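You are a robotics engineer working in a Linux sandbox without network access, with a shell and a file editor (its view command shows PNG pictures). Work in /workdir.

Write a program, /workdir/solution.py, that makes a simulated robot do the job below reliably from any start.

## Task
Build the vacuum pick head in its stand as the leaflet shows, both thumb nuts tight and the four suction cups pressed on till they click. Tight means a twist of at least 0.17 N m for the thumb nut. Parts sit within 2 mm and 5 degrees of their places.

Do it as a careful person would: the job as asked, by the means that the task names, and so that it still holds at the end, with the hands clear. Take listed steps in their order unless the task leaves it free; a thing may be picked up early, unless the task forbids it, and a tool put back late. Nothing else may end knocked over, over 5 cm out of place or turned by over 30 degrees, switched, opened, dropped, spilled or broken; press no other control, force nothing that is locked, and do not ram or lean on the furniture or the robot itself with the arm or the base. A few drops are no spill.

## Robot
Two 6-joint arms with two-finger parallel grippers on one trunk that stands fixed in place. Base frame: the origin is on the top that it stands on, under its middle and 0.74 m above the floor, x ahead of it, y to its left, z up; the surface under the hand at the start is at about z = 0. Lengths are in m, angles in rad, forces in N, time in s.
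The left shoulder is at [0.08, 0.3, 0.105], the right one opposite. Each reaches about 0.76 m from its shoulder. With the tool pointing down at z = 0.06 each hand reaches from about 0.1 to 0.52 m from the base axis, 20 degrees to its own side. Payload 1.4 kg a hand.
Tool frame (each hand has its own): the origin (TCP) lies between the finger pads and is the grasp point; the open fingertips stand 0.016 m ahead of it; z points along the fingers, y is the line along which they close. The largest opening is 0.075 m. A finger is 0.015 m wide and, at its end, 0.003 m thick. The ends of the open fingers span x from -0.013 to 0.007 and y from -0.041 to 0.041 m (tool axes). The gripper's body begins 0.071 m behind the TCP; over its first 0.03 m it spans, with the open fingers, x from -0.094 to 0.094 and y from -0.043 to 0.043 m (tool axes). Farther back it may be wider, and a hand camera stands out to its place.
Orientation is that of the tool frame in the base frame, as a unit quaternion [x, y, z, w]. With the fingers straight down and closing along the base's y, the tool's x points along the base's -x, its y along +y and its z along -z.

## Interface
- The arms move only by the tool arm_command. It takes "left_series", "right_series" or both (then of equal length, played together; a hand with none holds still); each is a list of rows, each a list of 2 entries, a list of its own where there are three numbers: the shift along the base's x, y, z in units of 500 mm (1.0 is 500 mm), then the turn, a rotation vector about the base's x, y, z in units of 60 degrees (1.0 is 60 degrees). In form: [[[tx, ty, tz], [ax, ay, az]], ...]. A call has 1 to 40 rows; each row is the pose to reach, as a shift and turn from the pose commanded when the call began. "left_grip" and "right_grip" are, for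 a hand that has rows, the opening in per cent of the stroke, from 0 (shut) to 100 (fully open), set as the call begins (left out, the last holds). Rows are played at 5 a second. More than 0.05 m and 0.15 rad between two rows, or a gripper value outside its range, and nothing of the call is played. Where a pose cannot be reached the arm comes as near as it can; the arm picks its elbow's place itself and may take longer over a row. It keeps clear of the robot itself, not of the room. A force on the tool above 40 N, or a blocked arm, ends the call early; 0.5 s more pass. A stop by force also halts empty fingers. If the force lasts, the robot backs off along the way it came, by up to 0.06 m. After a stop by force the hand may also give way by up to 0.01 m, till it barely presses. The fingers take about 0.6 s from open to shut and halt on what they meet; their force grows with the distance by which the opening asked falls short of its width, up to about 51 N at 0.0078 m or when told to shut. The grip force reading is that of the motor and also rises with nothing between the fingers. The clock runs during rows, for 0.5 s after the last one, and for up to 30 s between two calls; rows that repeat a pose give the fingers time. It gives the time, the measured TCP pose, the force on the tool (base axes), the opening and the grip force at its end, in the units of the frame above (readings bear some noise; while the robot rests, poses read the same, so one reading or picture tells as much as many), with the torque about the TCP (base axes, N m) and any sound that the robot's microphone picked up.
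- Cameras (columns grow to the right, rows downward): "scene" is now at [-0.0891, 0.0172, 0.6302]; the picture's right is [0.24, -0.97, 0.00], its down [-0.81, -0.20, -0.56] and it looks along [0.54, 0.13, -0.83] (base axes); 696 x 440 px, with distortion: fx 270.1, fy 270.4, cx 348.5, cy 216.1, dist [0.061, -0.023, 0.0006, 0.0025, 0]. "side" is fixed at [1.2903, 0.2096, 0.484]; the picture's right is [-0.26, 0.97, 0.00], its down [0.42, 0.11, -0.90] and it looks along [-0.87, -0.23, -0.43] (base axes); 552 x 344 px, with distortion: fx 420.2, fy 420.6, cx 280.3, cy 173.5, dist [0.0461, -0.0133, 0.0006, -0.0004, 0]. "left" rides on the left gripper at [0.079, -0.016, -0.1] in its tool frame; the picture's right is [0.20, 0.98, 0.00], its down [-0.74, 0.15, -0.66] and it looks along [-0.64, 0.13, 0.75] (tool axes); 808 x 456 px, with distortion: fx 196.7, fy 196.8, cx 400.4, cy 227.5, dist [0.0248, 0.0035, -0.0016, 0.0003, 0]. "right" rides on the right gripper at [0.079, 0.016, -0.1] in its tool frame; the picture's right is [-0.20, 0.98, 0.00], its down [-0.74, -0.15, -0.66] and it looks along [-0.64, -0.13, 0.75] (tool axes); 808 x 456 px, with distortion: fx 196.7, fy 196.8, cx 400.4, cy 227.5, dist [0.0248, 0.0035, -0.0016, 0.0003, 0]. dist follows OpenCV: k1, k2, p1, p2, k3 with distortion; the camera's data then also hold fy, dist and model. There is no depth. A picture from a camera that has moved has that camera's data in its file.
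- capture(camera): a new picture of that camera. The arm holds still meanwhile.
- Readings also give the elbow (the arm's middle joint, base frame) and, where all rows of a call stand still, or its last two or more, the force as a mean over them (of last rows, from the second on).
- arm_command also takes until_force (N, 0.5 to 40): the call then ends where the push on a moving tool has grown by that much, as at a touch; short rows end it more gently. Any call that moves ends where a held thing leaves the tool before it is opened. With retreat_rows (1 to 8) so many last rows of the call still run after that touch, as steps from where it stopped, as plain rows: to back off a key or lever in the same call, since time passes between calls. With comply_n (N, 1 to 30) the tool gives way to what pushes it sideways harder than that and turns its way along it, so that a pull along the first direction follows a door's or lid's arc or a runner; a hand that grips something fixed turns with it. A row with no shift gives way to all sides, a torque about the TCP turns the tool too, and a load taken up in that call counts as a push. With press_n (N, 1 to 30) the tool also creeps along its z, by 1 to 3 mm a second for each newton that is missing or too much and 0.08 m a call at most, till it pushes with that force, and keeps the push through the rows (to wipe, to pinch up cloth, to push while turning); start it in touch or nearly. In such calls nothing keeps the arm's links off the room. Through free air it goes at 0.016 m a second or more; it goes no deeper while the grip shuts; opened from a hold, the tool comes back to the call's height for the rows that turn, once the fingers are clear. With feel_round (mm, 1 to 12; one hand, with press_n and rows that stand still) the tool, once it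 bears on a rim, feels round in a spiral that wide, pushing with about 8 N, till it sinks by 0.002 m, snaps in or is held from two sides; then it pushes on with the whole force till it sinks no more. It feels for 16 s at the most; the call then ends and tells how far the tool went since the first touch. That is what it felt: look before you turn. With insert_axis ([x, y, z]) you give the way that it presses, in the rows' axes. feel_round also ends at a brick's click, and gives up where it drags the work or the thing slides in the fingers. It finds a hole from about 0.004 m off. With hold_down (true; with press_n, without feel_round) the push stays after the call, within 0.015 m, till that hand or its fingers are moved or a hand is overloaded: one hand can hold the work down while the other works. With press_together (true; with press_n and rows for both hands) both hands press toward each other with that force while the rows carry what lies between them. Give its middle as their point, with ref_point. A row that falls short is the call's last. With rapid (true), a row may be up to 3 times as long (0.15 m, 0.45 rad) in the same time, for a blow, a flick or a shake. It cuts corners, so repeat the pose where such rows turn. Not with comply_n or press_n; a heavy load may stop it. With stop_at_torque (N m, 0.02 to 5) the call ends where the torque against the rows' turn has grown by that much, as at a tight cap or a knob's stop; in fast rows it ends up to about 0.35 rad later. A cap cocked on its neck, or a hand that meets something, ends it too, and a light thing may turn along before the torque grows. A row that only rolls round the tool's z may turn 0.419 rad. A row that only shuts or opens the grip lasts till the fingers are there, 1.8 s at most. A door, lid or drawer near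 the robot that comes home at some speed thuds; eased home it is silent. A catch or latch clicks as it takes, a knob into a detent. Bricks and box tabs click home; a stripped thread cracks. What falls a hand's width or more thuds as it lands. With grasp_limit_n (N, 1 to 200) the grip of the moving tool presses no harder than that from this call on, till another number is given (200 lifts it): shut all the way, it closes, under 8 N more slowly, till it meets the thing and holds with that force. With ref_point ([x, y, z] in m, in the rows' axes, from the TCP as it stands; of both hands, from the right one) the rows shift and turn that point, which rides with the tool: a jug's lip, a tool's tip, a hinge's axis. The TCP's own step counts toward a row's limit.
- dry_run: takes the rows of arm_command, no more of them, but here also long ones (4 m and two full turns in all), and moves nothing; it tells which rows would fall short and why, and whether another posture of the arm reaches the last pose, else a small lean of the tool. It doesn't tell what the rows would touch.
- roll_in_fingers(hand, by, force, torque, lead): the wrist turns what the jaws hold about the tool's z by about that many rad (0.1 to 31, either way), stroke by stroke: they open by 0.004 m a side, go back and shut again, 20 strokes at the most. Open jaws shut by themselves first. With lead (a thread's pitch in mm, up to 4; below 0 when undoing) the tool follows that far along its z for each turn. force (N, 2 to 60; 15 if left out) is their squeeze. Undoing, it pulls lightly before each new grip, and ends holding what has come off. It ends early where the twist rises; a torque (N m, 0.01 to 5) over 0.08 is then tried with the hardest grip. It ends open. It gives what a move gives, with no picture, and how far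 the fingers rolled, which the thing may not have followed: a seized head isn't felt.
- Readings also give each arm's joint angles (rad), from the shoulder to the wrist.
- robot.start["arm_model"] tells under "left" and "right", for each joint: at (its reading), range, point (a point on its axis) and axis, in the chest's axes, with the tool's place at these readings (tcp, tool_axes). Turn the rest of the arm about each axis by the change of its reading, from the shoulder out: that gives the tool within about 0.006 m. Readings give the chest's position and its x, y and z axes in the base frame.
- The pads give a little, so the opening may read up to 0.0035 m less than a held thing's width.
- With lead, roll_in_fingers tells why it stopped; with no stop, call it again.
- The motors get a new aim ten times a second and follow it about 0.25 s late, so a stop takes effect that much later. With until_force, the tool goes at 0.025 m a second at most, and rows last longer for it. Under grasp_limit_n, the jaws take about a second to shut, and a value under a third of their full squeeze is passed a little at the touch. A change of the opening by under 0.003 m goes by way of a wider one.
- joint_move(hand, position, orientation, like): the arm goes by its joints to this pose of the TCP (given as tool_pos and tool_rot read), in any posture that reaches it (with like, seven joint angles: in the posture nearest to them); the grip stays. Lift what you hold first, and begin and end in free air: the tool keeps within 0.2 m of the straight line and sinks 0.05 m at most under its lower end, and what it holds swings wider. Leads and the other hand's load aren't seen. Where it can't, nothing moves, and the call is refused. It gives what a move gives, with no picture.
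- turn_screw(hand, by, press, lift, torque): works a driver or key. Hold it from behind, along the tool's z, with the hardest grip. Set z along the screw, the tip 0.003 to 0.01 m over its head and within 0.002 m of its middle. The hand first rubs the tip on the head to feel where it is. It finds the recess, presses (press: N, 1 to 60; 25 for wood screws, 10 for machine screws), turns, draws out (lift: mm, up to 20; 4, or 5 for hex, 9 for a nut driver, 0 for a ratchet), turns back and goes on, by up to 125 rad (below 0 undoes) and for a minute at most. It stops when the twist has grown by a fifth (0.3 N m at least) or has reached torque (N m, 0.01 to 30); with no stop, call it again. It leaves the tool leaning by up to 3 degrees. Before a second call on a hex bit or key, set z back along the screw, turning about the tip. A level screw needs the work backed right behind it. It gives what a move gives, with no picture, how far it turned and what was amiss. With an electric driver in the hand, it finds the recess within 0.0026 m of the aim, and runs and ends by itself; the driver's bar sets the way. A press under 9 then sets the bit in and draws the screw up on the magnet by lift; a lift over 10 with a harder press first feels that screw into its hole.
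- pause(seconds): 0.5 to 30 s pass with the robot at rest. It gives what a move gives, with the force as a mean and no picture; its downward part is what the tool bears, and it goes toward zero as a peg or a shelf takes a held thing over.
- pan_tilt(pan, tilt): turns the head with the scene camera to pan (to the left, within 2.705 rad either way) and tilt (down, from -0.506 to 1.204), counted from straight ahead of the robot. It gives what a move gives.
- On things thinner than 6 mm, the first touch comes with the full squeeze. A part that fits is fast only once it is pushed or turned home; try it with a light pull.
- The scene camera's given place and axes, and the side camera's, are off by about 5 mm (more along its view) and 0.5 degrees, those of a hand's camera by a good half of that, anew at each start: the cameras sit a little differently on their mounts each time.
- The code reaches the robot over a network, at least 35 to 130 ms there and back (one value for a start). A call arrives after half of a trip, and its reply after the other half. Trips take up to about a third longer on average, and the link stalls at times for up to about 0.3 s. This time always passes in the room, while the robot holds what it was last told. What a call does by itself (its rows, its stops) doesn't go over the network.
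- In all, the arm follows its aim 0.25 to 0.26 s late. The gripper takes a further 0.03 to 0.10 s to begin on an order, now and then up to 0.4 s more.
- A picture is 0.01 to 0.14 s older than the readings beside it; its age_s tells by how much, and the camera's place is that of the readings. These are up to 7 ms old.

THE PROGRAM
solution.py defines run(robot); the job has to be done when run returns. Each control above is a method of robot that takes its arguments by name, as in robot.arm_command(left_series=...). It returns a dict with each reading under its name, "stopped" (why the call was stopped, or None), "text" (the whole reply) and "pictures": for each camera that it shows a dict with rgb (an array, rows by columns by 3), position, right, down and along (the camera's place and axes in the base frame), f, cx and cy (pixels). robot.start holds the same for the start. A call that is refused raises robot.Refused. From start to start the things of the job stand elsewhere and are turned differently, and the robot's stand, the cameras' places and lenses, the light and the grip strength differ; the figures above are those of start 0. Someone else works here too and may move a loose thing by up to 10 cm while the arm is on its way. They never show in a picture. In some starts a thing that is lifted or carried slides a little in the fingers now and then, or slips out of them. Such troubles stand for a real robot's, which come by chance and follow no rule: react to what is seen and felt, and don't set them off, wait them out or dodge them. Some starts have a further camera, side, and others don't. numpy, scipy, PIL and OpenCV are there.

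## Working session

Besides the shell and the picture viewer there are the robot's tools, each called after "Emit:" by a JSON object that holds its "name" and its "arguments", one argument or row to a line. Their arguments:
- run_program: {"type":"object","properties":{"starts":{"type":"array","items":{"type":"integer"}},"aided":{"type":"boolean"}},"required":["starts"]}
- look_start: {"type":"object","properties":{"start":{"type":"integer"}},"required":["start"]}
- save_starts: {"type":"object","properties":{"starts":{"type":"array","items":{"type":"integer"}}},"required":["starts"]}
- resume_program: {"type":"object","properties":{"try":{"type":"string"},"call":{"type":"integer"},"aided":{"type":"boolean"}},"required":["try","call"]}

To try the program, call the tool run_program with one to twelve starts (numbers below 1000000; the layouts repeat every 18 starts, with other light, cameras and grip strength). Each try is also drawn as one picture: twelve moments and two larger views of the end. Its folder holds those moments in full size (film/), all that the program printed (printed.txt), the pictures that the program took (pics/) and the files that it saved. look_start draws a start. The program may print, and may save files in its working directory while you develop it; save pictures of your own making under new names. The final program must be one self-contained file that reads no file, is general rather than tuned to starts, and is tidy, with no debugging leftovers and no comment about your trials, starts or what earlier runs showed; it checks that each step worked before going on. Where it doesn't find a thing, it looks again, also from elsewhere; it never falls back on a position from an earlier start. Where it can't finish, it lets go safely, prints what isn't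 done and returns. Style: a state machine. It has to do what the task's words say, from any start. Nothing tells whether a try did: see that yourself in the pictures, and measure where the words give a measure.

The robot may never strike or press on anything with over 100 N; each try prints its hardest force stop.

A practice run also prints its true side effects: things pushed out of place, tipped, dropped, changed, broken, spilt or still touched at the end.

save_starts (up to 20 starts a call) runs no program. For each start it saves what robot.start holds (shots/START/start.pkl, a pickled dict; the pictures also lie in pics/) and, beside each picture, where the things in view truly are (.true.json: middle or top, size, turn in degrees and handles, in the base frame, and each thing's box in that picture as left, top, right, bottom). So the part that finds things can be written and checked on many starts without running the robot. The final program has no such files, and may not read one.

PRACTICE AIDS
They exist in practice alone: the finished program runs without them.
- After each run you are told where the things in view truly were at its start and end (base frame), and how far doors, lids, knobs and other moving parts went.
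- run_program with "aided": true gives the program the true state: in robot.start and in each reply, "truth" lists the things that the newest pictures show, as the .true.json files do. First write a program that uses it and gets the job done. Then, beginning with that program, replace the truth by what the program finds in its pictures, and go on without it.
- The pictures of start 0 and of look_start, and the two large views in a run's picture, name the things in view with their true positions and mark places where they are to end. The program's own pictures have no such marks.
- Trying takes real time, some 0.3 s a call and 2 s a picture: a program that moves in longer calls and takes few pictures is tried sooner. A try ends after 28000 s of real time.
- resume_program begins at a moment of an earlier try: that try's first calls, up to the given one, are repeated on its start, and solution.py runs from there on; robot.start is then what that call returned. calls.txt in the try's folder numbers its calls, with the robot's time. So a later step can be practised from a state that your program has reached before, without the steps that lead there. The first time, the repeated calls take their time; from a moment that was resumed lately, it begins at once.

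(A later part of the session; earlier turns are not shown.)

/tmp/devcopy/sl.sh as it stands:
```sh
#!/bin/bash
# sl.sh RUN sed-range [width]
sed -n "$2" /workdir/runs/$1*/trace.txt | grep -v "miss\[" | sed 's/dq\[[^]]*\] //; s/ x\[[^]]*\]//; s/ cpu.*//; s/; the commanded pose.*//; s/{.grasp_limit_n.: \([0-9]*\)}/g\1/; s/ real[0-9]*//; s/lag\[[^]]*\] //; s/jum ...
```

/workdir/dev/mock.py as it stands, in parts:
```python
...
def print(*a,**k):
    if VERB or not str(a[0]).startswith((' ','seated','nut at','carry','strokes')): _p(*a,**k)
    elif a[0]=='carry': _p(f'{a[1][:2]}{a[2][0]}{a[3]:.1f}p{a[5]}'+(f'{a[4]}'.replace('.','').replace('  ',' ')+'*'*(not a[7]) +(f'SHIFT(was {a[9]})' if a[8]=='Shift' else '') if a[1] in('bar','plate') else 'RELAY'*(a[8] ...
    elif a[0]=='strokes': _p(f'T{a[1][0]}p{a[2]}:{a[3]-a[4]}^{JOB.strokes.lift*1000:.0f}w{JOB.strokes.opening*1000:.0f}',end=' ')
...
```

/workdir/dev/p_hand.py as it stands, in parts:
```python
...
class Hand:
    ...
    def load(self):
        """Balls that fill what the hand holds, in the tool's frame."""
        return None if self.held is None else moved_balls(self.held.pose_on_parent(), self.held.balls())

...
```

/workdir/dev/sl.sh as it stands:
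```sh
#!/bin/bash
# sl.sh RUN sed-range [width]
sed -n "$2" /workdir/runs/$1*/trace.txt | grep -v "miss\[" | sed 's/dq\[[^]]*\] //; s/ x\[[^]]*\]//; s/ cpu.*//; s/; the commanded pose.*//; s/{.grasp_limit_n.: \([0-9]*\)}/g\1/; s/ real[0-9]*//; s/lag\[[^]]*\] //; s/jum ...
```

```bash
cd /workdir/dev; n=$(grep -n "carry plate" /workdir/runs/028_start216/trace.txt | sed -n 1p | cut -d: -f1); ./sl.sh 028_start216 "$n,$((n+150))p" 175
```

```text
carry plate left 7.32 [ 0. -1.  0.] 50 2.7 False Carry 7.3
=== approach #173 t291
  #174 t304 l n17 p[679.0 201.3 88.0] F[14 -4 1] w42.8
  #175 LOOK l True sup0.85 z4.2  pl0.8 pl0.9
      sees plate s0.92 at[703.7 212.8 14.0] yaw36.1 true[710 205 18] yaw-144.0 tilt0 err[-6.3 7.8 0.0]
  #176 t306 l n5 p[687.4 207.3 52.1] F[1 -1 3] w42.8
  #177 LOOK l True sup0.79 z2.2  pl0.7 pl0.9
      sees plate s0.85 at[703.6 213.0 14.0] yaw36.1 true[710 205 18] yaw-144.0 tilt0 err[-6.4 8.0 0.0]
  #178 t308 l n2 p[690.6 206.7 53.3] F[1 -1 3] w42.8
      nudge[-1.9 -1.4 2.3] -> [1.3 -0.7 2.6] [0.4 -0.7 0.1]
  #179 t310 l n6 p[695.7 210.7 28.0] F[-14 2 -0] w42.8
  #180 LOOK l True sup0.78 z3.2  pl0.7 pl0.8
      sees plate s0.79 at[703.3 213.1 14.0] yaw36.1 true[710 205 18] yaw-144.0 tilt0 err[-6.7 8.1 0.0]
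  #181 t312 l n2 p[699.5 210.2 30.7] F[-1 0 2] w42.8
      nudge[-1.1 -0.6 0.7] -> [3.6 -0.6 4.1] [-0.1 -0.8 -0.0]
  #182 t313 l n2 p[697.9 211.4 28.6] F[5 -1 1] w42.8
      nudge[3.6 -0.6 4.1] -> [1.9 0.7 1.9] [0.2 -0.3 0.2]
  #183 t314 l n2 p[695.8 210.5 26.7] F[-3 -0 -0] w42.8
      nudge[1.9 0.7 1.9] -> [-0.3 -0.3 -0.1] [-0.2 0.3 0.0]
=== take #183 t314
  #184 t316 l n4 p[695.2 210.4 26.2] F[-6 2 -0] w30.2 g200
  #185 LOOK l True sup0.81 z2.1  pl0.8 pl0.8
      sees plate s0.81 at[703.3 213.4 14.0] yaw36.1 true[710 205 18] yaw-144.0 tilt0 err[-6.7 8.4 0.0]
  #186 t318 l n6 p[685.7 208.5 58.2] F[5 -0 -4] w30.2
  #187 LOOK l True sup0.78 z2.1  pl0.7 pl0.8
      held plate s0.83 at[693.1 212.8 45.1] yaw36.5 true[700 204 48] yaw-143.0 tilt0 err[-6.9 8.8 1.1]
=== bring #187 t318
  #188 t324 l n19 p[513.2 85.2 144.4] F[1 -0 1] w30.2
  #189 LOOK l True sup0.81 z3.6  pl0.8 st0.8 st0.9 ba1.0
      held plate s0.75 at[518.6 80.1 134.2] yaw-23.2 true[525 73 137] yaw157.0 tilt1 err[-6.4 7.1 1.2]
  #190 t328 l n9 p[505.4 64.4 137.1] F[7 -3 1] w30.2
  #191 LOOK l True sup0.83 z1.9  pl0.8 st0.8 ba0.9
      held plate s0.80 at[513.7 62.1 124.9] yaw-0.1 true[519 55 128] yaw180.0 tilt1 err[-5.3 7.1 0.9]
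  #192 t331 l n3 p[505.2 64.3 130.2] F[-1 -0 2] w30.2
  #193 LOOK l True sup0.84 z3.0  pl0.8 st0.8 ba0.9
      held plate s0.79 at[513.0 61.2 119.7] yaw-0.4 true[518 54 123] yaw180.0 tilt1 err[-5.0 7.3 0.7]
=== insert #193 t331
  #194 t333 l n2 p[505.9 63.7 130.2] F[-1 0 2] w30.2
      nudge[-1.4 -0.7 3.3 -1.4 -1.4 3.1] -> [-0.1 -0.9 1.9 -0.1 -1.4 1.7] [-0.1 0.1 -0.2]
  #195 LOOK l True sup0.83 z1.8  pl0.8 st0.8 ba0.8
      held plate s0.79 at[513.7 61.4 118.9] yaw-0.3 true[519 54 122] yaw180.0 tilt1 err[-5.3 7.4 0.9]
  #196 t336 l n2 p[506.8 65.9 129.6] F[-0 0 3] w30.2
      nudge[-0.7 -0.7 3.4 -0.7 -1.1 3.4] -> [0.8 0.9 2.2 0.8 1.7 2.4] [0.5 -0.1 0.4]
  #197 t337 l n2 p[506.4 65.1 127.5] F[-0 1 1] w30.2
      nudge[0.8 0.9 2.2 0.8 1.7 2.4] -> [0.3 0.2 0.4 0.3 0.5 -0.1] [0.4 0.2 0.1]
  #198 t338 l n2 p[506.4 64.1 120.5] F[-2 0 1] w30.2
      nudge[0.3 0.2 6.2 0.3 0.5 5.8] -> [0.2 -0.5 -0.1 0.2 -0.8 -2.3] [0.6 1.0 -0.1]
   push 0 0.0 [39.  36.8]
  #199 t339 l n2 p[506.3 64.3 116.3] F[0 -0 2] w30.2
      nudge[0.2 -0.5 7.1 0.2 -0.8 4.9] -> [0.1 -0.3 2.7 0.1 -0.6 1.0] [0.5 0.8 -0.1]
   push 0 0.0 [34.7 32.9]
  #200 t340 l n2 p[506.9 64.5 111.7] F[0 -1 2] w30.2
      nudge[0.1 -0.3 6.9 0.1 -0.6 5.1] -> [0.8 -0.2 2.0 0.8 -0.3 1.0] [0.3 0.5 -0.0]
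   push 0 0.0 [29.8 28.8]
  #201 t341 l n2 p[506.7 64.8 107.4] F[0 -0 2] w30.2
      nudge[0.8 -0.2 6.5 0.8 -0.3 5.5] -> [0.6 0.0 2.0 0.6 -0.0 1.5] [0.2 0.2 -0.0]
   push 0 0.0 [25.2 24.8]
  #202 t342 l n2 p[507.1 64.6 100.3] F[-2 0 0] w30.2
      nudge[0.6 0.0 6.2 0.6 -0.0 5.8] -> [0.9 -0.1 -0.3 0.9 -0.1 -2.1] [0.5 0.9 -0.0]
   push 0 0.0 [18.7 16.9]
  #203 t343 l n2 p[506.5 65.0 95.5] F[1 -1 2] w30.2
      nudge[0.9 -0.1 6.9 0.9 -0.1 5.1] -> [0.4 0.3 1.8 0.4 0.3 0.5] [0.4 0.7 -0.0]
   push 0 0.0 [13.7 12.3]
  #204 t344 l n2 p[506.6 65.0 90.2] F[-1 -1 2] w30.2
      nudge[0.4 0.3 6.7 0.4 0.3 5.3] -> [0.3 0.2 1.8 0.3 0.4 -0.4] [0.5 1.0 0.1]
   push 0 0.0 [8.8 6.6]
  #205 t345 l n2 p[507.3 64.7 86.0] F[0 -1 2] w30.2
      nudge[0.3 0.2 7.1 0.3 0.4 4.9] -> [1.2 -0.2 2.3 1.2 -0.1 1.5] [0.1 0.4 0.1]
   push 0 0.0 [3.9 3.2]
  #206 t346 l n2 p[507.6 64.5 85.5] F[-3 0 4] w29.8
      nudge[1.2 -0.2 6.4 1.2 -0.1 5.6] -> [1.5 -0.4 5.9 1.5 -0.3 5.2] [0.1 0.3 0.1]
   push 0 0.0 [3.4 2.8]
  #207 t347 l n2 p[507.3 63.9 86.2] F[4 -1 2] w29.8
   push 2 0.0 [3.2 4.6]
  #208 t348 l n2 p[506.6 63.7 83.9] F[0 -0 7] w29.8
   push 4 0.0 [1.1 2.1]
  #209 LOOK l True sup0.82 z3.7  st0.8 pl1.0 st0.4 st0.7 st0.9 ba0.7
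      held plate s0.98 at[515.3 61.8 75.3] yaw-0.1 true[521 54 78] yaw180.0 tilt1 err[-5.7 7.9 1.3]
  depth [3.9 5.7]
  #210 t350 l n2 p[507.7 64.1 87.7] F[-2 2 5] w29.8
      nudge[0.9 -0.6 5.1 0.9 -0.7 6.9] -> [1.9 -1.0 5.8 1.9 -1.0 8.0] [-0.5 -1.1 -0.0]
   push 0 0.0 [4.6 6.8]
  #211 t351 l n2 p[507.6 64.1 87.2] F[-6 3 2] w29.8
   push 2 0.0 [4.2 6.3]
  #212 t352 l n2 p[507.4 64.8 86.4] F[-6 3 3] w29.8
   push 4 0.0 [3.5 5.1]
  #213 t356 l n15 p[507.2 64.4 86.0] F[-1 1 8] w29.8
   push 4 0.0015 [3.2 4.6]
  #214 t360 l n15 p[507.2 64.9 87.2] F[4 -2 6] w29.8
   push 4 0.0025 [4.4 6. ]
  #215 t363 l n15 p[506.8 64.7 87.3] F[4 -2 6] w29.8
   push 4 0.0035 [4.4 6. ]
  #216 t367 l n15 p[507.3 64.7 87.1] F[5 -2 5] w29.8
   push 4 0.0035 [4.2 5.9]
  #217 LOOK l True sup0.84 z1.8  st0.8 pl1.0 st0.5 st0.7 st0.9 ba0.7
      held plate s1.00 at[515.2 62.6 75.4] yaw0.1 true[521 55 78] yaw-180.0 tilt1 err[-5.9 7.6 1.4]
  depth [4.1 5.9]
  #218 t370 l n8 p[504.0 65.9 125.4] F[0 -1 -5] w30.2
  #219 LOOK l True sup0.80 z2.9  st0.9 pl0.8 st0.7 ba0.7
      held plate s0.82 at[511.4 62.7 112.3] yaw-0.2 true[517 55 116] yaw180.0 tilt1 err[-5.5 7.7 0.3]
  spot [-0.7  0.7  0. ]
  #220 t372 l n2 p[504.6 65.7 126.0] F[1 -1 -3] w30.2
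      nudge[-2.2 -0.4 -3.4 -2.2 -0.9 -5.0] -> [-0.7 -0.1 -1.9 -0.7 0.1 -3.0] [0.3 0.5 0.1]
  #221 LOOK l True sup0.81 z1.7  st1.0 pl0.8 st0.8 ba0.7
      held plate s0.82 at[512.5 63.4 114.4] yaw0.1 true[518 56 118] yaw-180.0 tilt1 err[-5.5 7.4 0.4]
  #222 t374 l n2 p[507.1 65.0 128.5] F[4 -2 -1] w30.2
      nudge[-1.2 0.1 -0.6 -1.2 0.2 -1.5] -> [1.9 -0.9 0.8 1.9 -0.4 1.4] [0.2 -0.3 0.2]
  #223 t376 l n2 p[505.9 65.8 127.5] F[3 -3 -3] w30.2
      nudge[1.9 -0.9 0.8 1.9 -0.4 1.4] -> [0.7 -0.1 0.1 0.7 0.3 0.0] [0.4 0.1 0.2]
  #224 t376 l n2 p[504.7 65.4 119.6] F[-4 1 -1] w30.2
      nudge[0.7 -0.1 6.1 0.7 0.3 5.9] -> [-0.7 0.2 -0.9 -0.8 -0.7 -3.2] [0.9 1.1 -0.4]
   push 0 0.0 [38.2 35.9]
  #225 t378 l n2 p[505.8 65.4 113.5] F[1 -1 3] w30.2
      nudge[-0.7 0.2 7.2 -0.8 -0.7 4.8] -> [0.5 -0.1 0.5 0.5 -0.3 -0.5] [0.4 0.5 -0.1]
   push 0 0.0 [31.6 30.6]
  #226 t379 l n2 p[506.1 65.4 106.3] F[-0 1 1] w30.2
      nudge[0.5 -0.1 6.5 0.5 -0.3 5.5] -> [0.7 -0.1 -0.1 0.7 -0.3 -2.6] [0.8 1.2 -0.1]
   push 0 0.0 [25.  22.5]
  #227 t380 l n2 p[506.5 65.3 102.5] F[1 0 3] w30.2
      nudge[0.7 -0.1 7.3 0.7 -0.3 4.7] -> [1.1 -0.2 3.1 1.1 -0.4 1.4] [0.6 0.8 -0.1]
   push 0 0.0 [20.8 19.2]
  #228 t381 l n2 p[506.2 65.5 97.8] F[0 -1 2] w30.2
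      nudge[1.1 -0.2 6.8 1.1 -0.4 5.2] -> [0.9 -0.2 1.9 0.9 -0.2 0.9] [0.3 0.5 -0.0]
   push 0 0.0 [15.9 14.8]
  #229 t382 l n2 p[506.4 65.9 94.3] F[1 -0 3] w30.2
      nudge[0.9 -0.2 6.5 0.9 -0.2 5.5] -> [1.2 0.1 2.7 1.2 0.2 2.5] [0.2 0.1 0.1]
   push 0 0.0 [12.  11.9]
  #230 t383 l n2 p[506.3 65.7 89.2] F[-1 -0 2] w30.2
      nudge[1.2 0.1 6.1 1.2 0.2 5.9] -> [1.0 -0.2 1.4 1.0 0.1 0.1] [0.3 0.6 0.1]
   push 0 0.0 [7.3 6.1]
  #231 t384 l n2 p[507.3 64.8 85.7] F[2 -2 3] w30.1
      nudge[1.0 -0.2 6.6 1.0 0.1 5.4] -> [2.2 -1.1 2.5 2.2 -1.0 2.9] [-0.3 -0.2 0.0]
   push 0 0.0 [3.2 3.6]
  #232 t385 l n2 p[507.2 64.8 85.1] F[-3 2 0] w30.1
      nudge[2.2 -1.1 5.8 2.2 -1.0 6.2] -> [2.1 -1.0 5.3 2.1 -0.9 5.5] [-0.2 -0.1 0.0]
   push 0 0.0 [2.7 2.9]
  #233 t386 l n2 p[507.2 64.0 84.6] F[1 -1 8] w30.1
   push 2 0.0 [1.8 2.9]
  #234 LOOK l True sup0.83 z3.3  st0.8 pl1.0 st0.8 st0.3 st0.8 st0.9 ba0.7
      held plate s0.98 at[515.2 61.9 75.2] yaw-0.0 true[521 54 78] yaw180.0 tilt1 err[-5.8 7.9 1.2]
  depth [3.9 5.6]
  #235 t388 l n2 p[507.4 64.3 86.8] F[-3 1 5] w30.1
      nudge[1.6 -1.4 5.2 1.5 -1.6 6.8] -> [2.3 -1.6 5.1 2.3 -1.6 6.9] [-0.3 -0.8 -0.0]
   push 0 0.0 [3.8 5.6]
  #236 t389 l n2 p[507.1 64.4 86.0] F[2 -3 7] w30.1
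   push 2 0.0 [3.1 4.6]
```

```bash
cd /workdir/dev; n=$(grep -n "held thing left" /workdir/runs/028_start216/trace.txt | sed -n 1p | cut -d: -f1); ./sl.sh 028_start216 "$((n-14)),$((n+75))p" 185
```

```text
      nudge[0.9 -0.5 3.0] -> [-0.6 0.5 -7.8] [0.4 0.5 -0.0]
  #892 t1433 l n2 p[656.5 202.4 34.4] F[13 -3 0] w41.9
      nudge[-0.6 0.5 -7.8] -> [0.1 0.7 3.6] [0.1 -0.4 0.1]
  #893 t1434 l n2 p[655.5 202.1 29.7] F[-7 1 1] w41.9
      nudge[0.1 0.7 3.6] -> [-1.0 0.3 -1.1] [-0.2 0.0 0.5]
=== take #893 t1434
  #894 t1435 l n4 p[655.3 202.0 29.3] F[-15 4 0] w29.5 g200
  #895 LOOK l True sup0.71 z1.6  pl0.5 pl0.9
      sees plate s0.86 at[680.8 208.9 14.0] yaw16.8 true[687 201 18] yaw-163.0 tilt0 err[-6.2 7.9 0.0]
  #896 t1438 l n6 p[645.7 201.5 54.5] F[3 0 -4] w29.5
  #897 LOOK l True sup0.71 z2.6  pl0.5 pl0.8
      held plate s0.84 at[669.5 211.0 37.2] yaw17.3 true[677 202 40] yaw-163.0 tilt1 err[-7.4 9.0 1.2]
=== bring #897 t1438
  #898 arm_command !! stopped in row 10 (left hand): the held thing left the tool
bring: stopped in row 10 (left hand): the held thing left the tool
=== recover #898 t1442
=== miss #899 t1443
  #900 t1444 l n2 p[559.9 128.3 174.3] F[3 -0 -0] w42.1 g200
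  #901 LOOK l True sup0.77 z3.9  st0.9
      sees plate s0.59 at[667.8 204.2 14.0] yaw16.8 true[642 186 18] yaw-163.0 tilt0 err[25.8 18.2 0.0]
=== withdraw #902 t1444
  #903 t1446 l n1 p[561.1 130.7 174.9] F[3 -2 -0] w42.1
  #904 t1448 l n2 p[561.0 130.7 174.9] F[1 1 -1] w50.5 g200
=== survey #904 t1448
  #905 t1456 l n37 p[-2.5 587.9 194.9] F[-1 6 3] w50.5
  plate rest 1.74 [0.678 0.204] 34
  board 1.88 [ 0.198 -0.001] 13
  nut 1.62 [0.204 0.105] 0
  nut 1.59 [0.308 0.152] 0
=== choose #906 t1456
carry plate left 5.35 [0. 0. 3.] 40 0.5 True Carry 5.3
=== approach #906 t1456
  #907 t1468 l n34 p[617.3 184.2 94.3] F[-6 2 0] w42.3
  #908 LOOK l True sup0.68 z1.7  pl0.2 pl1.0
      sees plate s0.98 at[635.9 194.0 14.0] yaw16.9 true[642 186 18] yaw-163.0 tilt0 err[-6.1 8.0 0.0]
  #909 t1471 l n6 p[621.0 191.1 55.3] F[-3 -0 2] w42.3
  #910 LOOK l True sup0.72 z3.3  pl0.2 pl0.9
      sees plate s0.93 at[636.3 195.1 14.0] yaw17.0 true[642 186 18] yaw-163.0 tilt0 err[-5.7 9.1 0.0]
  #911 t1473 l n2 p[625.5 191.6 56.2] F[-4 0 2] w42.3
      nudge[-4.9 -0.7 1.5] -> [0.2 -0.1 1.5] [0.3 -0.3 0.0]
  #912 t1475 l n6 p[631.1 193.2 31.0] F[-0 -1 3] w42.3
  #913 LOOK l True sup0.69 z2.1  pl0.3 pl0.9
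      sees plate s0.87 at[636.3 195.1 14.0] yaw17.0 true[642 186 18] yaw-163.0 tilt0 err[-5.7 9.1 0.0]
=== take #913 t1475
  #914 t1477 l n4 p[631.5 192.8 30.1] F[1 -1 3] w29.5 g200
  #915 LOOK l True sup0.63 z2.5  pl0.3 pl0.9
      sees plate s0.86 at[636.3 195.0 14.0] yaw16.9 true[643 185 18] yaw-163.0 tilt0 err[-6.7 10.0 0.0]
  #916 t1480 l n6 p[622.5 193.8 55.2] F[1 1 -5] w29.5
  #917 LOOK l True sup0.70 z4.1  pl0.1 pl0.9
      held plate s0.87 at[628.2 197.1 36.5] yaw17.3 true[634 188 40] yaw-163.0 tilt0 err[-5.8 9.0 0.5]
=== bring #917 t1480
  #918 t1485 l n14 p[515.3 84.2 156.4] F[9 -4 2] w29.5
  #919 LOOK l True sup0.76 z1.9  pl0.8 st0.8 st0.9 st0.9 ba1.0
      held plate s0.82 at[520.2 82.6 139.5] yaw-22.3 true[525 74 143] yaw157.0 tilt1 err[-4.8 8.6 0.5]
  #920 t1489 l n9 p[507.9 64.7 144.3] F[-8 7 -5] w29.5
  #921 LOOK l True sup0.81 z2.3  pl0.8 ba1.0
      held plate s0.84 at[514.6 66.2 129.5] yaw0.7 true[519 58 133] yaw-180.0 tilt1 err[-4.4 8.2 0.5]
  #922 t1491 l n4 p[507.8 63.5 134.6] F[1 0 3] w29.5
  #923 LOOK l True sup0.79 z1.2  pl0.8 ba1.0
      held plate s0.83 at[514.0 63.5 118.4] yaw0.3 true[518 55 122] yaw180.0 tilt1 err[-4.0 8.5 0.4]
=== insert #923 t1491
  #924 t1493 l n2 p[507.8 63.4 132.3] F[-1 2 0] w29.5
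      nudge[-0.8 0.1 2.3 -0.8 -0.3 1.7] -> [-0.7 -0.2 -0.5 -0.7 -0.4 -1.3] [0.1 0.4 -0.1]
  #925 LOOK l True sup0.79 z1.3  pl0.8 ba1.0
      held plate s0.84 at[513.9 63.4 115.7] yaw0.4 true[518 55 120] yaw180.0 tilt1 err[-4.1 8.4 -0.3]
  #926 t1494 l n2 p[509.6 62.6 130.0] F[0 0 2] w29.5
      nudge[-0.9 -0.1 6.4 -0.9 -0.3 5.6] -> [1.2 -1.0 3.6 1.2 -1.0 3.4] [-0.0 0.1 -0.0]
   push 0 0.0 [42.9 42.7]
  #927 t1495 l n2 p[509.5 62.7 127.7] F[-0 1 1] w29.5
      nudge[1.2 -1.0 6.1 1.2 -1.0 5.9] -> [1.0 -0.9 4.0 1.0 -0.9 3.3] [0.2 0.4 -0.0]
   push 0 0.0 [40.8 40.1]
  #928 t1496 l n2 p[508.0 63.4 120.5] F[1 -1 1] w29.5
      nudge[1.0 -0.9 6.4 1.0 -0.9 5.6] -> [-0.6 -0.1 -0.4 -0.6 -0.1 -2.1] [0.4 0.8 -0.0]
   push 0 0.0 [34.  32.4]
  #929 t1497 l n2 p[508.7 63.4 114.3] F[1 -0 2] w29.5
      nudge[-0.6 -0.1 6.8 -0.6 -0.1 5.2] -> [0.2 -0.3 0.5 0.2 0.1 -0.7] [0.5 0.6 0.2]
   push 0 0.0 [27.7 26.5]
  #930 t1498 l n2 p[508.8 63.4 109.4] F[0 -0 2] w29.5
      nudge[0.2 -0.3 6.6 0.2 0.1 5.4] -> [0.1 -0.2 2.0 0.1 0.2 -0.1] [0.8 1.0 0.2]
   push 0 0.0 [23.1 21. ]
  #931 t1499 l n2 p[509.0 63.2 102.3] F[2 -0 2] w29.5
      nudge[0.1 -0.2 7.1 0.1 0.2 4.9] -> [0.3 -0.4 -0.1 0.3 -0.1 -2.1] [0.7 0.9 0.2]
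   push 0 0.0 [16. 14.]
  #932 t1500 l n2 p[509.3 62.8 96.9] F[1 -0 2] w29.5
      nudge[0.3 -0.4 7.0 0.3 -0.1 5.0] -> [0.7 -0.8 1.5 0.7 -0.5 -0.1] [0.6 0.8 0.1]
```

```bash
cd /workdir/dev; n=$(grep -n "^approach: the plate" /workdir/runs/028_start218/trace.txt | sed -n 1p | cut -d: -f1); ./sl.sh 028_start218 "$((n-8)),$((n+48))p" 185; grep -n "plate rest" /workdir/runs/028_start218/trace.txt
```

```text
  #205 t343 l n2 p[587.0 503.5 53.6] F[-6 -0 -2] w42.1
      nudge[-0.9 -2.5 -0.8] -> [-1.9 -1.4 -0.2] [0.3 0.6 0.1]
  #206 t344 l n2 p[589.5 505.1 55.8] F[7 0 1] w42.1
      nudge[-1.9 -1.4 -0.2] -> [0.8 0.4 2.1] [1.0 -0.2 0.3]
  #207 t346 l n6 p[588.3 511.9 28.0] F[1 -1 3] w42.1
  #208 LOOK l False sup0.60 z2.8  pl0.6 pl0.6 ba0.7
      sees plate s0.57 at[594.4 552.1 14.0] yaw83.1 true[600 550 18] yaw-97.0 tilt0 err[-5.6 2.1 0.0]
approach: the plate isn't where it was thought to be
=== recover #208 t346
=== withdraw #208 t346
  #209 t348 l n1 p[588.2 512.1 27.9] F[-2 -1 1] w42.1
  #210 t349 l n2 p[588.2 512.1 27.7] F[-2 -2 3] w49.7 g200
  #211 t351 l n8 p[586.7 512.0 66.7] F[-13 -2 -1] w49.7
=== survey #211 t351
  #212 t358 l n27 p[5.0 590.8 201.5] F[1 5 4] w49.7
  plate rest 1.73 [0.594 0.553] 83
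  board 1.7 [0.251 0.048] 43
  nut 1.58 [ 0.132 -0.03 ] 0
  nut 1.56 [0.116 0.226] 0
=== choose #213 t358
carry plate left 6.59 [ 0. -1.  0.] 40 2.5 False Carry 6.6
=== approach #213 t358
  #214 t375 l n26 p[584.9 530.4 91.6] F[-12 -3 -3] w42.6
  #215 LOOK l True sup0.90 z1.0  pl0.8 pl1.0
      sees plate s0.97 at[594.0 551.7 14.0] yaw83.1 true[600 550 18] yaw-97.0 tilt0 err[-6.0 1.7 0.0]
  #216 t377 l n6 p[587.3 539.4 54.2] F[-1 -2 2] w42.6
  #217 LOOK l True sup0.89 z2.2  pl0.8 pl0.9
      sees plate s0.95 at[593.8 551.9 14.0] yaw83.2 true[600 550 18] yaw-97.0 tilt0 err[-6.2 1.9 0.0]
  #218 t379 l n2 p[588.1 540.8 52.5] F[1 -0 2] w42.6
      nudge[-0.6 -2.4 2.9] -> [0.0 -0.1 1.1] [0.3 0.0 0.1]
  #219 t381 l n6 p[589.0 547.2 28.2] F[1 -1 4] w42.6
  #220 LOOK l True sup0.80 z1.3  pl0.6 pl0.9
      sees plate s0.86 at[593.8 552.0 14.0] yaw83.1 true[600 550 18] yaw-97.0 tilt0 err[-6.2 2.0 0.0]
  #221 t382 l n2 p[588.9 547.0 27.3] F[-1 -1 2] w42.6
      nudge[-1.4 0.2 0.9] -> [-1.7 0.0 -0.1] [-0.2 -0.0 0.1]
  #222 t383 l n2 p[590.7 547.1 27.7] F[-2 -2 1] w42.6
      nudge[-1.7 0.0 -0.1] -> [0.2 0.2 0.3] [-0.1 -0.4 -0.2]
=== take #222 t383
  #223 t385 l n4 p[591.0 547.3 27.8] F[-8 -3 -1] w30.1 g200
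  #224 LOOK l True sup0.83 z2.6  pl0.6 pl0.9
      sees plate s0.89 at[593.9 552.0 14.0] yaw83.1 true[601 550 18] yaw-97.0 tilt0 err[-7.1 2.0 0.0]
  #225 t387 l n6 p[584.9 540.4 53.7] F[-0 2 -4] w30.1
  #226 LOOK l True sup0.88 z2.7  pl0.8 pl0.9
      held plate s0.88 at[587.2 546.2 38.6] yaw83.6 true[594 545 42] yaw-97.0 tilt1 err[-6.7 1.3 0.6]
=== bring #226 t387
  #227 t393 l n22 p[382.1 281.6 150.3] F[5 0 2] w30.1
  #228 LOOK l True sup0.83 z1.8  pl0.8 st0.9
      held plate s0.80 at[387.9 282.2 136.9] yaw22.3 true[391 282 140] yaw-158.0 tilt1 err[-3.1 0.2 0.9]
  #229 t397 l n9 p[389.7 262.6 139.3] F[-3 4 -5] w30.1
  #230 LOOK l True sup0.88 z1.7  pl0.9
      held plate s0.87 at[396.1 264.9 126.3] yaw45.2 true[399 265 129] yaw-135.0 tilt0 err[-2.9 -0.1 1.3]
  #231 t399 l n3 p[388.8 263.4 131.6] F[4 -2 1] w30.1
8:  plate rest 1.7 [0.603 0.561] 83
468:  plate rest 1.73 [0.594 0.553] 83
```

```bash
cd /workdir/dev; grep -n "^carry plate\|^=== \(take\|bring\|shift\|release\|recover\)" /workdir/runs/028_start216/trace.txt | sed -n '15,60p' | cut -c1-110; python3 - <<'EOF'
import pickle,numpy as np
L=pickle.load(open('/workdir/runs/028_start216/log.pkl','rb'))
for n,name,a,r in L:
    if n==898:
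        print(r['text']);s=np.array(a['left_series']);print((s[:12,0]*500).round(1),(s[:12,1]*60).round(1))
EOF
ls /workdir/runs/028_start216/pics | grep -n scene; ls /workdir/runs/028_start216/ov089* /workdir/runs/028_start216/ov090*
```

```text
371:=== release #168 t285 real670
381:carry plate left 7.32 [ 0. -1.  0.] 50 2.7 False Carry 7.3
402:=== take #183 t314 real723
410:=== bring #187 t318 real735
945:=== recover #402 t657 real1525
949:=== bring #404 t662 real1537
1488:=== recover #621 t999 real2322
1492:=== bring #623 t1004 real2330
2015:=== recover #841 t1346 real3003
2019:=== bring #843 t1351 real3013
2052:=== release #857 t1372 real3056
2062:carry plate left 11.03 [-92.   0.   3.] 40 2.1 False Shift 16.3
2089:=== shift #875 t1405 real3107
2102:carry plate left 6.37 [-20.   0.   3.] 40 0.9 True Carry 6.4
2125:=== take #893 t1434 real3145
2133:=== bring #897 t1438 real3155
2136:=== recover #898 t1442 real3159
2151:carry plate left 5.35 [0. 0. 3.] 40 0.5 True Carry 5.3
2166:=== take #913 t1475 real3196
2174:=== bring #917 t1480 real3205
2225:=== release #937 t1504 real3247
2252:=== take #950 t1527 real3276
2260:=== bring #954 t1531 real3284
2297:=== release #969 t1551 real3314
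2423:=== take #1042 t1815 real3725
2431:=== bring #1046 t1820 real3735
2463:=== release #1059 t1841 real3774
2883:=== take #1331 t2500 real5240
2891:=== bring #1335 t2505 real5251
2918:=== release #1346 t2522 real5283
2943:=== take #1358 t2544 real5315
2951:=== bring #1362 t2549 real5324
2982:=== release #1374 t2566 real5354
3007:=== take #1386 t2588 real5386
3015:=== bring #1390 t2592 real5394
3047:=== release #1402 t2610 real5429
3074:=== take #1415 t2632 real5463
3082:=== bring #1419 t2637 real5475
3113:=== release #1431 t2654 real5513
time: 1441.9
left_tool_pos: [0.5625, 0.1196, 0.1837]
left_tool_rot: [-0.188, 0.908, 0.009, 0.374]
left_contact_force: [-6.9, 4.0, -4.3]
left_moment: [-0.06, 0.12, 0.06]
left_width: 0.0
left_finger_force: 39.6
left_joint angles: [0.429, 0.623, 0.0, 0.894, 0.972, 2.007, 0.688]
left_elbow: [0.2177, 0.2286, 0.3182]
right_tool_pos: [0.2196, -0.299, 0.2007]
right_tool_rot: [-0.007, 0.962, 0.004, 0.271]
right_contact_force: [0.0, -0.7, -0.3]
right_moment: [0.02, -0.03, 0.0]
right_width: 0.0749
right_finger_force: 0.1
right_joint angles: [-0.005, -0.698, 0.0, 2.007, 1.283, 1.555, -0.016]
right_elbow: [-0.0878, -0.2979, 0.3073]
left joints allow a turn about the tool's z of: [2.793, -1.396]
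chest position: [-0.0002, 0.0001, 0.1051]
chest axes: [[1.0, 0.0, 0.0], [0.0, 1.0, 0.0], [0.0, 0.0, 1.0]]
head pan, tilt: [0.15, 1.031]
stopped in row 10 (left hand): the held thing left the tool; the commanded pose is now the measured one
[[  -4.2   -0.    11.1]
 [  -7.3    0.7   35.7]
 [ -19.5   -0.8   56.1]
 [ -34.4  -17.2   64.7]
 [ -50.   -32.5   73.2]
 [ -66.6  -47.1   81.7]
 [ -83.7  -60.5   90. ]
 [-115.2  -81.2  104.4]
 [-133.3  -91.   112.1]
 [-151.6  -99.6  119.6]
 [-187.2 -112.6  133.6]
 [-181.4 -119.   113. ]] [[-0.3 -0.4 -0.2]
 [-0.7 -2.2 -0.2]
 [-0.9 -2.7  0.2]
 [-1.5 -2.3  0.8]
 [-2.  -1.9  1.5]
 [-2.5 -1.6  2.1]
 [-2.9 -1.4  2.8]
 [-3.5 -1.1  3.9]
 [-3.8 -1.1  4.4]
 [-4.1 -1.1  5. ]
 [-4.5 -1.5  6. ]
 [-3.3 -0.   6.1]]
5:000_scene.json
6:000_scene.png
13:012_scene.json
14:012_scene.png
573:958_scene.json
574:958_scene.png
575:962_scene.json
576:962_scene.png
/workdir/runs/028_start216/ov0890.jpg
/workdir/runs/028_start216/ov0895.jpg
/workdir/runs/028_start216/ov0897.jpg
/workdir/runs/028_start216/ov0901.jpg
/workdir/runs/028_start216/ov0908.jpg
```

```bash
cd /workdir/dev; n=$(grep -n "^press: the cup" /workdir/runs/028_start221/trace.txt | sed -n 1p | cut -d: -f1); ./sl.sh 028_start221 "$((n-52)),$((n+110))p" 150 | grep -v "nudge\["
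```

```text
  #536 LOOK l True sup0.74 z3.6  bo1.0 cu0.7 bl0.8 nu0.6
      sees cup s0.72 at[275.0 111.0 10.0] yaw38.3 true[278 111 21] yaw-142.0 tilt0 err[-3.0 0.0 -0.0]
=== take #536 t1268
  #537 t1273 l n4 p[274.5 111.5 31.9] F[-1 0 4] w19.2 g25
  #538 LOOK l True sup0.74 z2.2  bo1.0 cu0.7 bl0.8 nu0.6
      sees cup s0.68 at[275.0 111.1 10.0] yaw38.3 true[279 111 21] yaw-142.0 tilt0 err[-4.0 0.1 -0.0]
  #539 t1276 l n6 p[274.7 112.2 56.4] F[0 -0 -4] w19.2
  #540 LOOK l True sup0.80 z6.0  bo1.0 cu0.8 nu0.9
      held cup s0.84 at[277.5 110.6 30.7] yaw38.4 true[278 112 45] yaw-142.0 tilt1 err[-0.2 -1.6 -3.3]
=== bring #540 t1276
  #541 t1286 l n15 p[360.0 231.4 156.3] F[6 -0 2] w19.2
  #542 LOOK l True sup0.71 z3.9  pl0.6 cu0.8 cu1.0 cu0.9 st0.7 ba0.4 nu0.7
      held cup s0.89 at[362.6 233.0 131.4] yaw97.4 true[364 231 145] yaw-83.0 tilt1 err[-1.2 2.0 -2.6]
  #543 t1289 l n4 p[358.9 229.6 144.3] F[6 -0 3] w19.2
  #544 LOOK l True sup0.71 z2.3  pl0.7 cu0.9 cu0.9 st0.6 ba0.5 nu0.6
      held cup s0.86 at[361.6 231.4 119.4] yaw97.1 true[363 230 133] yaw-83.0 tilt2 err[-1.4 1.4 -2.6]
=== insert #544 t1289
  #545 t1291 l n2 p[359.4 229.2 139.8] F[-2 1 1] w19.2
  #546 LOOK l True sup0.72 z1.6  pl0.7 cu0.9 cu0.8 st0.6 ba0.5 nu0.6
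      held cup s0.84 at[361.7 231.4 115.1] yaw97.2 true[363 230 129] yaw-83.0 tilt1 err[-1.0 1.4 -2.9]
  #547 t1294 l n2 p[360.2 229.1 136.1] F[6 -1 3] w19.2
   push 0 0.0 [8.3]
  #548 t1294 l n2 p[360.0 229.1 134.1] F[6 -1 4] w19.2
   push 0 0.0 [6.3]
  #549 t1296 l n2 p[360.2 229.0 133.5] F[-2 1 3] w19.2
   push 0 0.0 [5.6]
  #550 t1296 l n2 p[359.8 229.6 133.6] F[5 0 7] w19.2
   push 2 0.0 [5.9]
  #551 LOOK l True sup0.73 z1.4  pl0.7 cu0.9 cu0.8 cu0.8 st0.5 ba0.6 nu0.7
      held cup s0.77 at[362.6 231.1 108.8] yaw96.6 true[364 229 123] yaw-84.0 tilt3 err[-1.5 2.1 -3.2]
  depth [6.2]
=== press #551 t1296
  #552 t1299 l n2 p[359.1 229.4 132.9] F[-6 1 5] w19.2
   push 5 0 [5.]
  #553 t1300 l n2 p[359.1 229.9 132.4] F[-3 0 9] w19.2
   push 8 0 [4.6]
  #554 t1301 l n2 p[359.1 229.5 132.3] F[-1 0 13] w19.2
   push 11 0 [4.5]
  #555 t1304 l n15 p[359.1 229.6 132.7] F[1 -1 13] w19.2
   push 11 0.001 [4.9]
  #556 t1305 l n2 p[358.9 228.4 132.1] F[-1 1 16] w19.2
   push 14 0 [4.3]
  #557 t1306 l n2 p[359.0 229.1 131.7] F[-0 -1 20] w19.2
   push 17 0 [3.8]
  #558 t1307 l n2 p[358.6 229.0 131.0] F[-2 -2 20] w19.2
   push 20 0 [3.1]
press: the cup doesn't click
=== recover #558 t1307
  #559 t1309 l n6 p[359.2 229.4 160.0] F[-5 0 -3] w19.2
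  #560 LOOK l True sup0.72 z3.2  pl0.7 cu0.8 st0.5 st0.7 ba0.5 nu0.6
      held cup s0.79 at[362.3 230.6 135.3] yaw96.4 true[363 229 150] yaw-83.0 tilt5 err[-1.0 1.4 -3.7]
=== bring #560 t1309
  #561 t1314 l n17 p[359.0 233.1 155.3] F[0 -0 2] w19.2
  #562 LOOK l True sup0.78 z4.6  pl0.8 cu0.9 cu0.9 cu0.9 cu0.8 st1.0 st0.9 st0.8 ba0.8 nu0.8
      held cup s0.80 at[361.7 231.7 131.8] yaw27.1 true[363 233 145] yaw-153.0 tilt3 err[-1.4 -1.3 -2.2]
  #563 t1318 l n4 p[359.3 233.6 144.0] F[1 1 2] w19.2
  #564 LOOK l True sup0.77 z2.2  pl0.8 cu0.8 cu0.8 cu0.8 cu0.8 st1.0 st1.0 st1.0 st0.7 ba0.7 nu0.9
      held cup s0.84 at[361.9 231.5 119.8] yaw26.3 true[363 233 133] yaw-153.0 tilt3 err[-1.1 -1.5 -2.2]
=== insert #564 t1318
  #565 t1321 l n2 p[359.4 232.9 142.3] F[-0 1 2] w19.2
  #566 LOOK l True sup0.78 z2.1  pl0.8 cu0.8 cu0.9 cu0.9 cu0.8 st1.0 st1.0 st0.9 st0.8 ba0.8 nu0.9
      held cup s0.81 at[362.0 231.7 118.1] yaw26.3 true[363 233 131] yaw-153.0 tilt3 err[-1.0 -1.3 -1.9]
  #567 t1323 l n2 p[359.6 232.7 138.1] F[-2 1 1] w19.2
   push 0 0.0 [11.]
  #568 t1324 l n2 p[359.9 232.7 134.4] F[-2 0 1] w19.2
   push 0 0.0 [7.3]
  #569 t1325 l n2 p[360.0 232.8 134.1] F[5 -1 4] w19.2
   push 0 0.0 [7.]
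  #570 t1326 l n2 p[359.8 234.0 133.5] F[3 -1 4] w19.2
   push 2 0.0 [6.4]
  #571 t1327 l n2 p[359.7 233.4 133.1] F[0 0 9] w19.2
   push 4 0.0 [6.]
  #572 LOOK l True sup0.79 z2.5  pl0.8 cu0.8 cu0.9 cu0.9 cu0.8 st0.9 st1.0 st1.0 st0.9 ba0.8 nu0.9
      held cup s0.77 at[362.3 231.6 109.4] yaw27.2 true[364 233 123] yaw-153.0 tilt3 err[-1.7 -1.4 -2.6]
  depth [6.8]
=== press #572 t1327
  #573 t1330 l n2 p[359.5 233.1 133.9] F[-5 2 4] w19.2
   push 5 0 [6.9]
  #574 t1331 l n2 p[359.4 232.7 133.7] F[-4 1 8] w19.2
   push 8 0 [6.7]
  #575 t1332 l n2 p[359.7 233.2 132.9] F[-3 0 12] w19.2
   push 11 0 [5.9]
  #576 t1335 l n15 p[359.9 234.0 133.2] F[2 1 12] w19.2
   push 11 0.001 [6.1]
  #577 t1336 l n2 p[359.8 233.9 132.7] F[-2 1 15] w19.2
   push 14 0 [5.6]
  #578 t1337 l n2 p[359.7 234.0 132.3] F[1 -1 20] w19.2
   push 17 0 [5.3]
  #579 t1338 l n2 p[359.5 233.9 131.8] F[-1 1 21] w19.2
   push 20 0 [4.8]
press: the cup doesn't click
=== recover #579 t1338
  #580 t1340 l n6 p[359.8 233.2 157.5] F[-7 2 -4] w19.2
  #581 LOOK l True sup0.78 z1.9  pl0.8 cu0.8 cu0.9 cu0.9 cu0.8 st1.0 st1.0 st0.8 ba0.8 nu0.8
      held cup s0.83 at[362.3 231.1 133.7] yaw26.4 true[363 232 147] yaw-153.0 tilt3 err[-0.8 -0.9 -2.3]
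=== bring #581 t1340
  #582 t1346 l n15 p[362.1 233.9 154.4] F[7 -0 2] w19.2
  #583 LOOK l True sup0.76 z2.9  pl0.6 cu0.8 cu0.8 cu0.8 cu0.8 st0.7 st0.8 ba0.7 nu0.6
      held cup s0.79 at[362.8 230.8 130.3] yaw-33.0 true[366 233 143] yaw147.0 tilt3 err[-3.2 -2.1 -1.7]
  #584 t1348 l n4 p[361.4 234.9 143.4] F[6 1 2] w19.2
  #585 LOOK l True sup0.79 z2.2  pl0.7 cu0.8 cu0.8 cu0.8 cu0.8 st0.8 st0.6 st0.7 st0.8 ba0.9 nu0.6
      held cup s0.77 at[361.1 231.9 119.0] yaw-32.9 true[365 234 132] yaw147.0 tilt2 err[-3.8 -2.1 -2.0]
=== insert #585 t1348
  #586 t1350 l n2 p[361.4 234.3 141.7] F[1 1 2] w19.2
  #587 LOOK l True sup0.78 z2.4  pl0.7 cu0.8 cu0.8 cu0.8 cu0.8 st0.8 st0.7 st0.8 ba0.8 nu0.8
      held cup s0.77 at[361.8 231.4 117.8] yaw-33.3 true[365 234 131] yaw147.0 tilt2 err[-3.1 -2.7 -2.2]
  #588 t1353 l n2 p[361.9 233.8 137.4] F[-2 1 1] w19.2
   push 0 0.0 [10.5]
  #589 t1354 l n2 p[361.8 234.4 134.3] F[5 0 2] w19.2
   push 0 0.0 [7.4]
  #590 t1355 l n2 p[361.7 234.4 133.4] F[-1 0 4] w19.2
   push 0 0.0 [6.6]
  #591 t1356 l n2 p[361.5 235.6 133.6] F[4 -2 6] w19.2
   push 2 0.0 [6.8]
  #592 t1357 l n2 p[361.5 235.2 132.8] F[-3 2 6] w19.2
   push 4 0.0 [6.]
  #593 LOOK l True sup0.77 z3.9  pl0.7 cu0.7 cu0.8 cu0.8 cu0.7 st0.6 st0.5 st0.7 st0.7 ba0.9 nu0.5
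      held cup s0.69 at[361.7 232.5 109.6] yaw-32.9 true[365 235 123] yaw147.0 tilt2 err[-3.4 -2.5 -2.4]
  depth [7.]
  #594 t1359 l n4 p[360.9 233.3 141.6] F[-5 2 -4] w19.2
  #595 LOOK l True sup0.78 z1.8  pl0.7 cu0.8 cu0.8 cu0.8 cu0.8 st0.7 st0.6 st0.7 st0.8 ba0.9 nu0.6
      held cup s0.76 at[361.2 230.9 117.1] yaw-33.0 true[365 233 130] yaw147.0 tilt2 err[-3.7 -2.1 -1.9]
  spot [ 0.  -1.4  0. ]
  #596 t1362 l n2 p[361.8 233.0 141.4] F[-5 1 -2] w19.2
  #597 LOOK l True sup0.78 z1.4  pl0.6 cu0.8 cu0.8 cu0.8 cu0.8 st0.8 st0.7 st0.8 ba0.8 nu0.8
      held cup s0.79 at[361.9 230.6 117.1] yaw-33.5 true[366 233 130] yaw147.0 tilt2 err[-4.0 -2.4 -1.9]
  #598 t1364 l n2 p[361.7 232.9 137.9] F[-4 1 -1] w19.2
   push 0 0.0 [11.1]
  #599 t1365 l n2 p[362.1 232.6 134.4] F[-5 2 -2] w19.2
   push 0 0.0 [7.6]
  #600 t1366 l n2 p[362.4 232.5 129.8] F[7 -2 3] w19.2
   push 0 0.0 [3.]
  #601 arm_command !! None ['heard: snap']
  #601 t1367 l n2 p[362.9 232.3 124.8] F[-1 -0 2] w19.2
   push 0 0.0 [-1.9]
  #602 LOOK l True sup0.78 z1.8  pl0.7 cu0.7 cu0.8 cu0.8 cu0.8 st0.6 st0.4 st0.7 ba0.9 nu0.8
      held cup s0.83 at[362.3 230.1 101.0] yaw-33.1 true[367 232 114] yaw147.0 tilt2 err[-4.3 -2.0 -2.0]
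  depth [-1.6]
=== press #602 t1367
=== release #602 t1367
  #603 t1369 l n1 p[362.9 232.2 125.2] F[-2 1 2] w19.2
```

```bash
cd /workdir/dev; for f in /workdir/runs/02[5678]*/trace.txt; do awk '/^=== /{s=$2} /heard: snap/{snap=1} /^   push/{ if(snap){printf "%s:%s/%s ", s,$2,$3; snap=0} }' $f; echo; done | sort | uniq -c | sort -rn | head -40; n=$(grep -n "^take: the stem" /workdir/runs/028_start227/trace.txt | sed -n 1p | cut -d: -f1); ./sl.sh 028_start227 "$((n-12)),$((n+16))p" 150 | grep -v "nudge\["
```

```text
     14 
      5 insert:2/0.0 insert:0/0.0 insert:0/0.0 insert:0/0.0 
      3 insert:0/0.0 insert:0/0.0 insert:0/0.0 insert:0/0.0 
      2 insert:2/0.0 insert:2/0.0 insert:2/0.0 insert:2/0.0 
      2 insert:2/0.0 insert:0/0.0 insert:2/0.0 insert:0/0.0 
      2 insert:2/0.0 insert:0/0.0 insert:0/0.0 insert:2/0.0 
      2 insert:0/0.0 insert:2/0.0 insert:0/0.0 insert:2/0.0 
      2 insert:0/0.0 insert:0/0.0 insert:2/0.0 insert:0/0.0 
      1 insert:4/0.0 insert:0/0.0 insert:0/0.0 insert:0/0.0 
      1 insert:2/0.0 insert:2/0.0 insert:0/0.0 insert:2/0.0 
      1 insert:0/0.0 insert:2/0.0 insert:2/0.0 insert:2/0.0 
      1 insert:0/0.0 insert:2/0.0 insert:2/0.0 insert:0/0.0 
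      1 insert:0/0.0 insert:2/0.0 insert:0/0.0 insert:0/0.0 
  #59 t123 l n7 p[203.2 -91.5 49.0] F[0 -0 3] w23.8
  #60 LOOK l True sup0.85 z2.7  bl1.0 st0.8 st0.9 st0.8
      sees stem s0.79 at[203.3 -97.7 20.0] yaw173.7 true[209 -94 36] yaw174.0 tilt0 err[-5.7 -3.7 -0.5]
=== take #60 t123
  #61 t127 l n4 p[202.7 -91.8 48.2] F[0 0 3] w11.2 g30
  #62 LOOK l True sup0.84 z1.8  bl1.0 st0.6 st0.9 st0.8
      sees stem s0.63 at[202.8 -97.8 20.0] yaw173.6 true[209 -94 36] yaw174.0 tilt0 err[-6.2 -3.8 -0.5]
  #63 t130 l n7 p[201.7 -91.8 82.2] F[-0 -1 -4] w10.8
  #64 LOOK l False sup0.73 z3.8  bl1.0 st0.3 st0.8 st0.6
      held stem s0.32 at[202.3 -97.3 54.2] yaw173.5 true[208 -92 50] yaw170.0 tilt3 err[-5.6 -5.3 19.7]
take: the stem isn't where it was thought to be
=== recover #64 t130
  #65 t136 l n8 p[201.9 -91.0 123.3] F[-1 -1 -4] w10.8
  #66 LOOK l True sup0.82 z4.0  st0.7 st0.8
      held stem s0.72 at[201.6 -97.5 74.1] yaw173.1 true[208 -92 91] yaw170.0 tilt3 err[-6.1 -6.7 -1.4]
=== bring #66 t136
  #67 t145 l n15 p[504.6 104.5 156.1] F[-7 2 -3] w10.8
  #68 LOOK l True sup0.81 z2.8  st0.8 ba0.8
      held stem s0.75 at[515.3 100.8 109.1] yaw-120.1 true[516 108 126] yaw-123.0 tilt2 err[-0.8 -7.1 -1.4]
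  #69 t147 l n5 p[503.3 100.9 133.3] F[-1 1 3] w10.8
  #70 LOOK l True sup0.80 z3.1  st0.6 ba0.8
      held stem s0.65 at[514.1 98.8 85.6] yaw-120.6 true[515 106 103] yaw-124.0 tilt1 err[-0.7 -7.3 -1.9]
=== insert #70 t147
  #71 t153 l n2 p[504.7 100.8 133.3] F[0 0 2] w10.8
  #72 LOOK l True sup0.82 z1.7  st0.7 ba0.8
```

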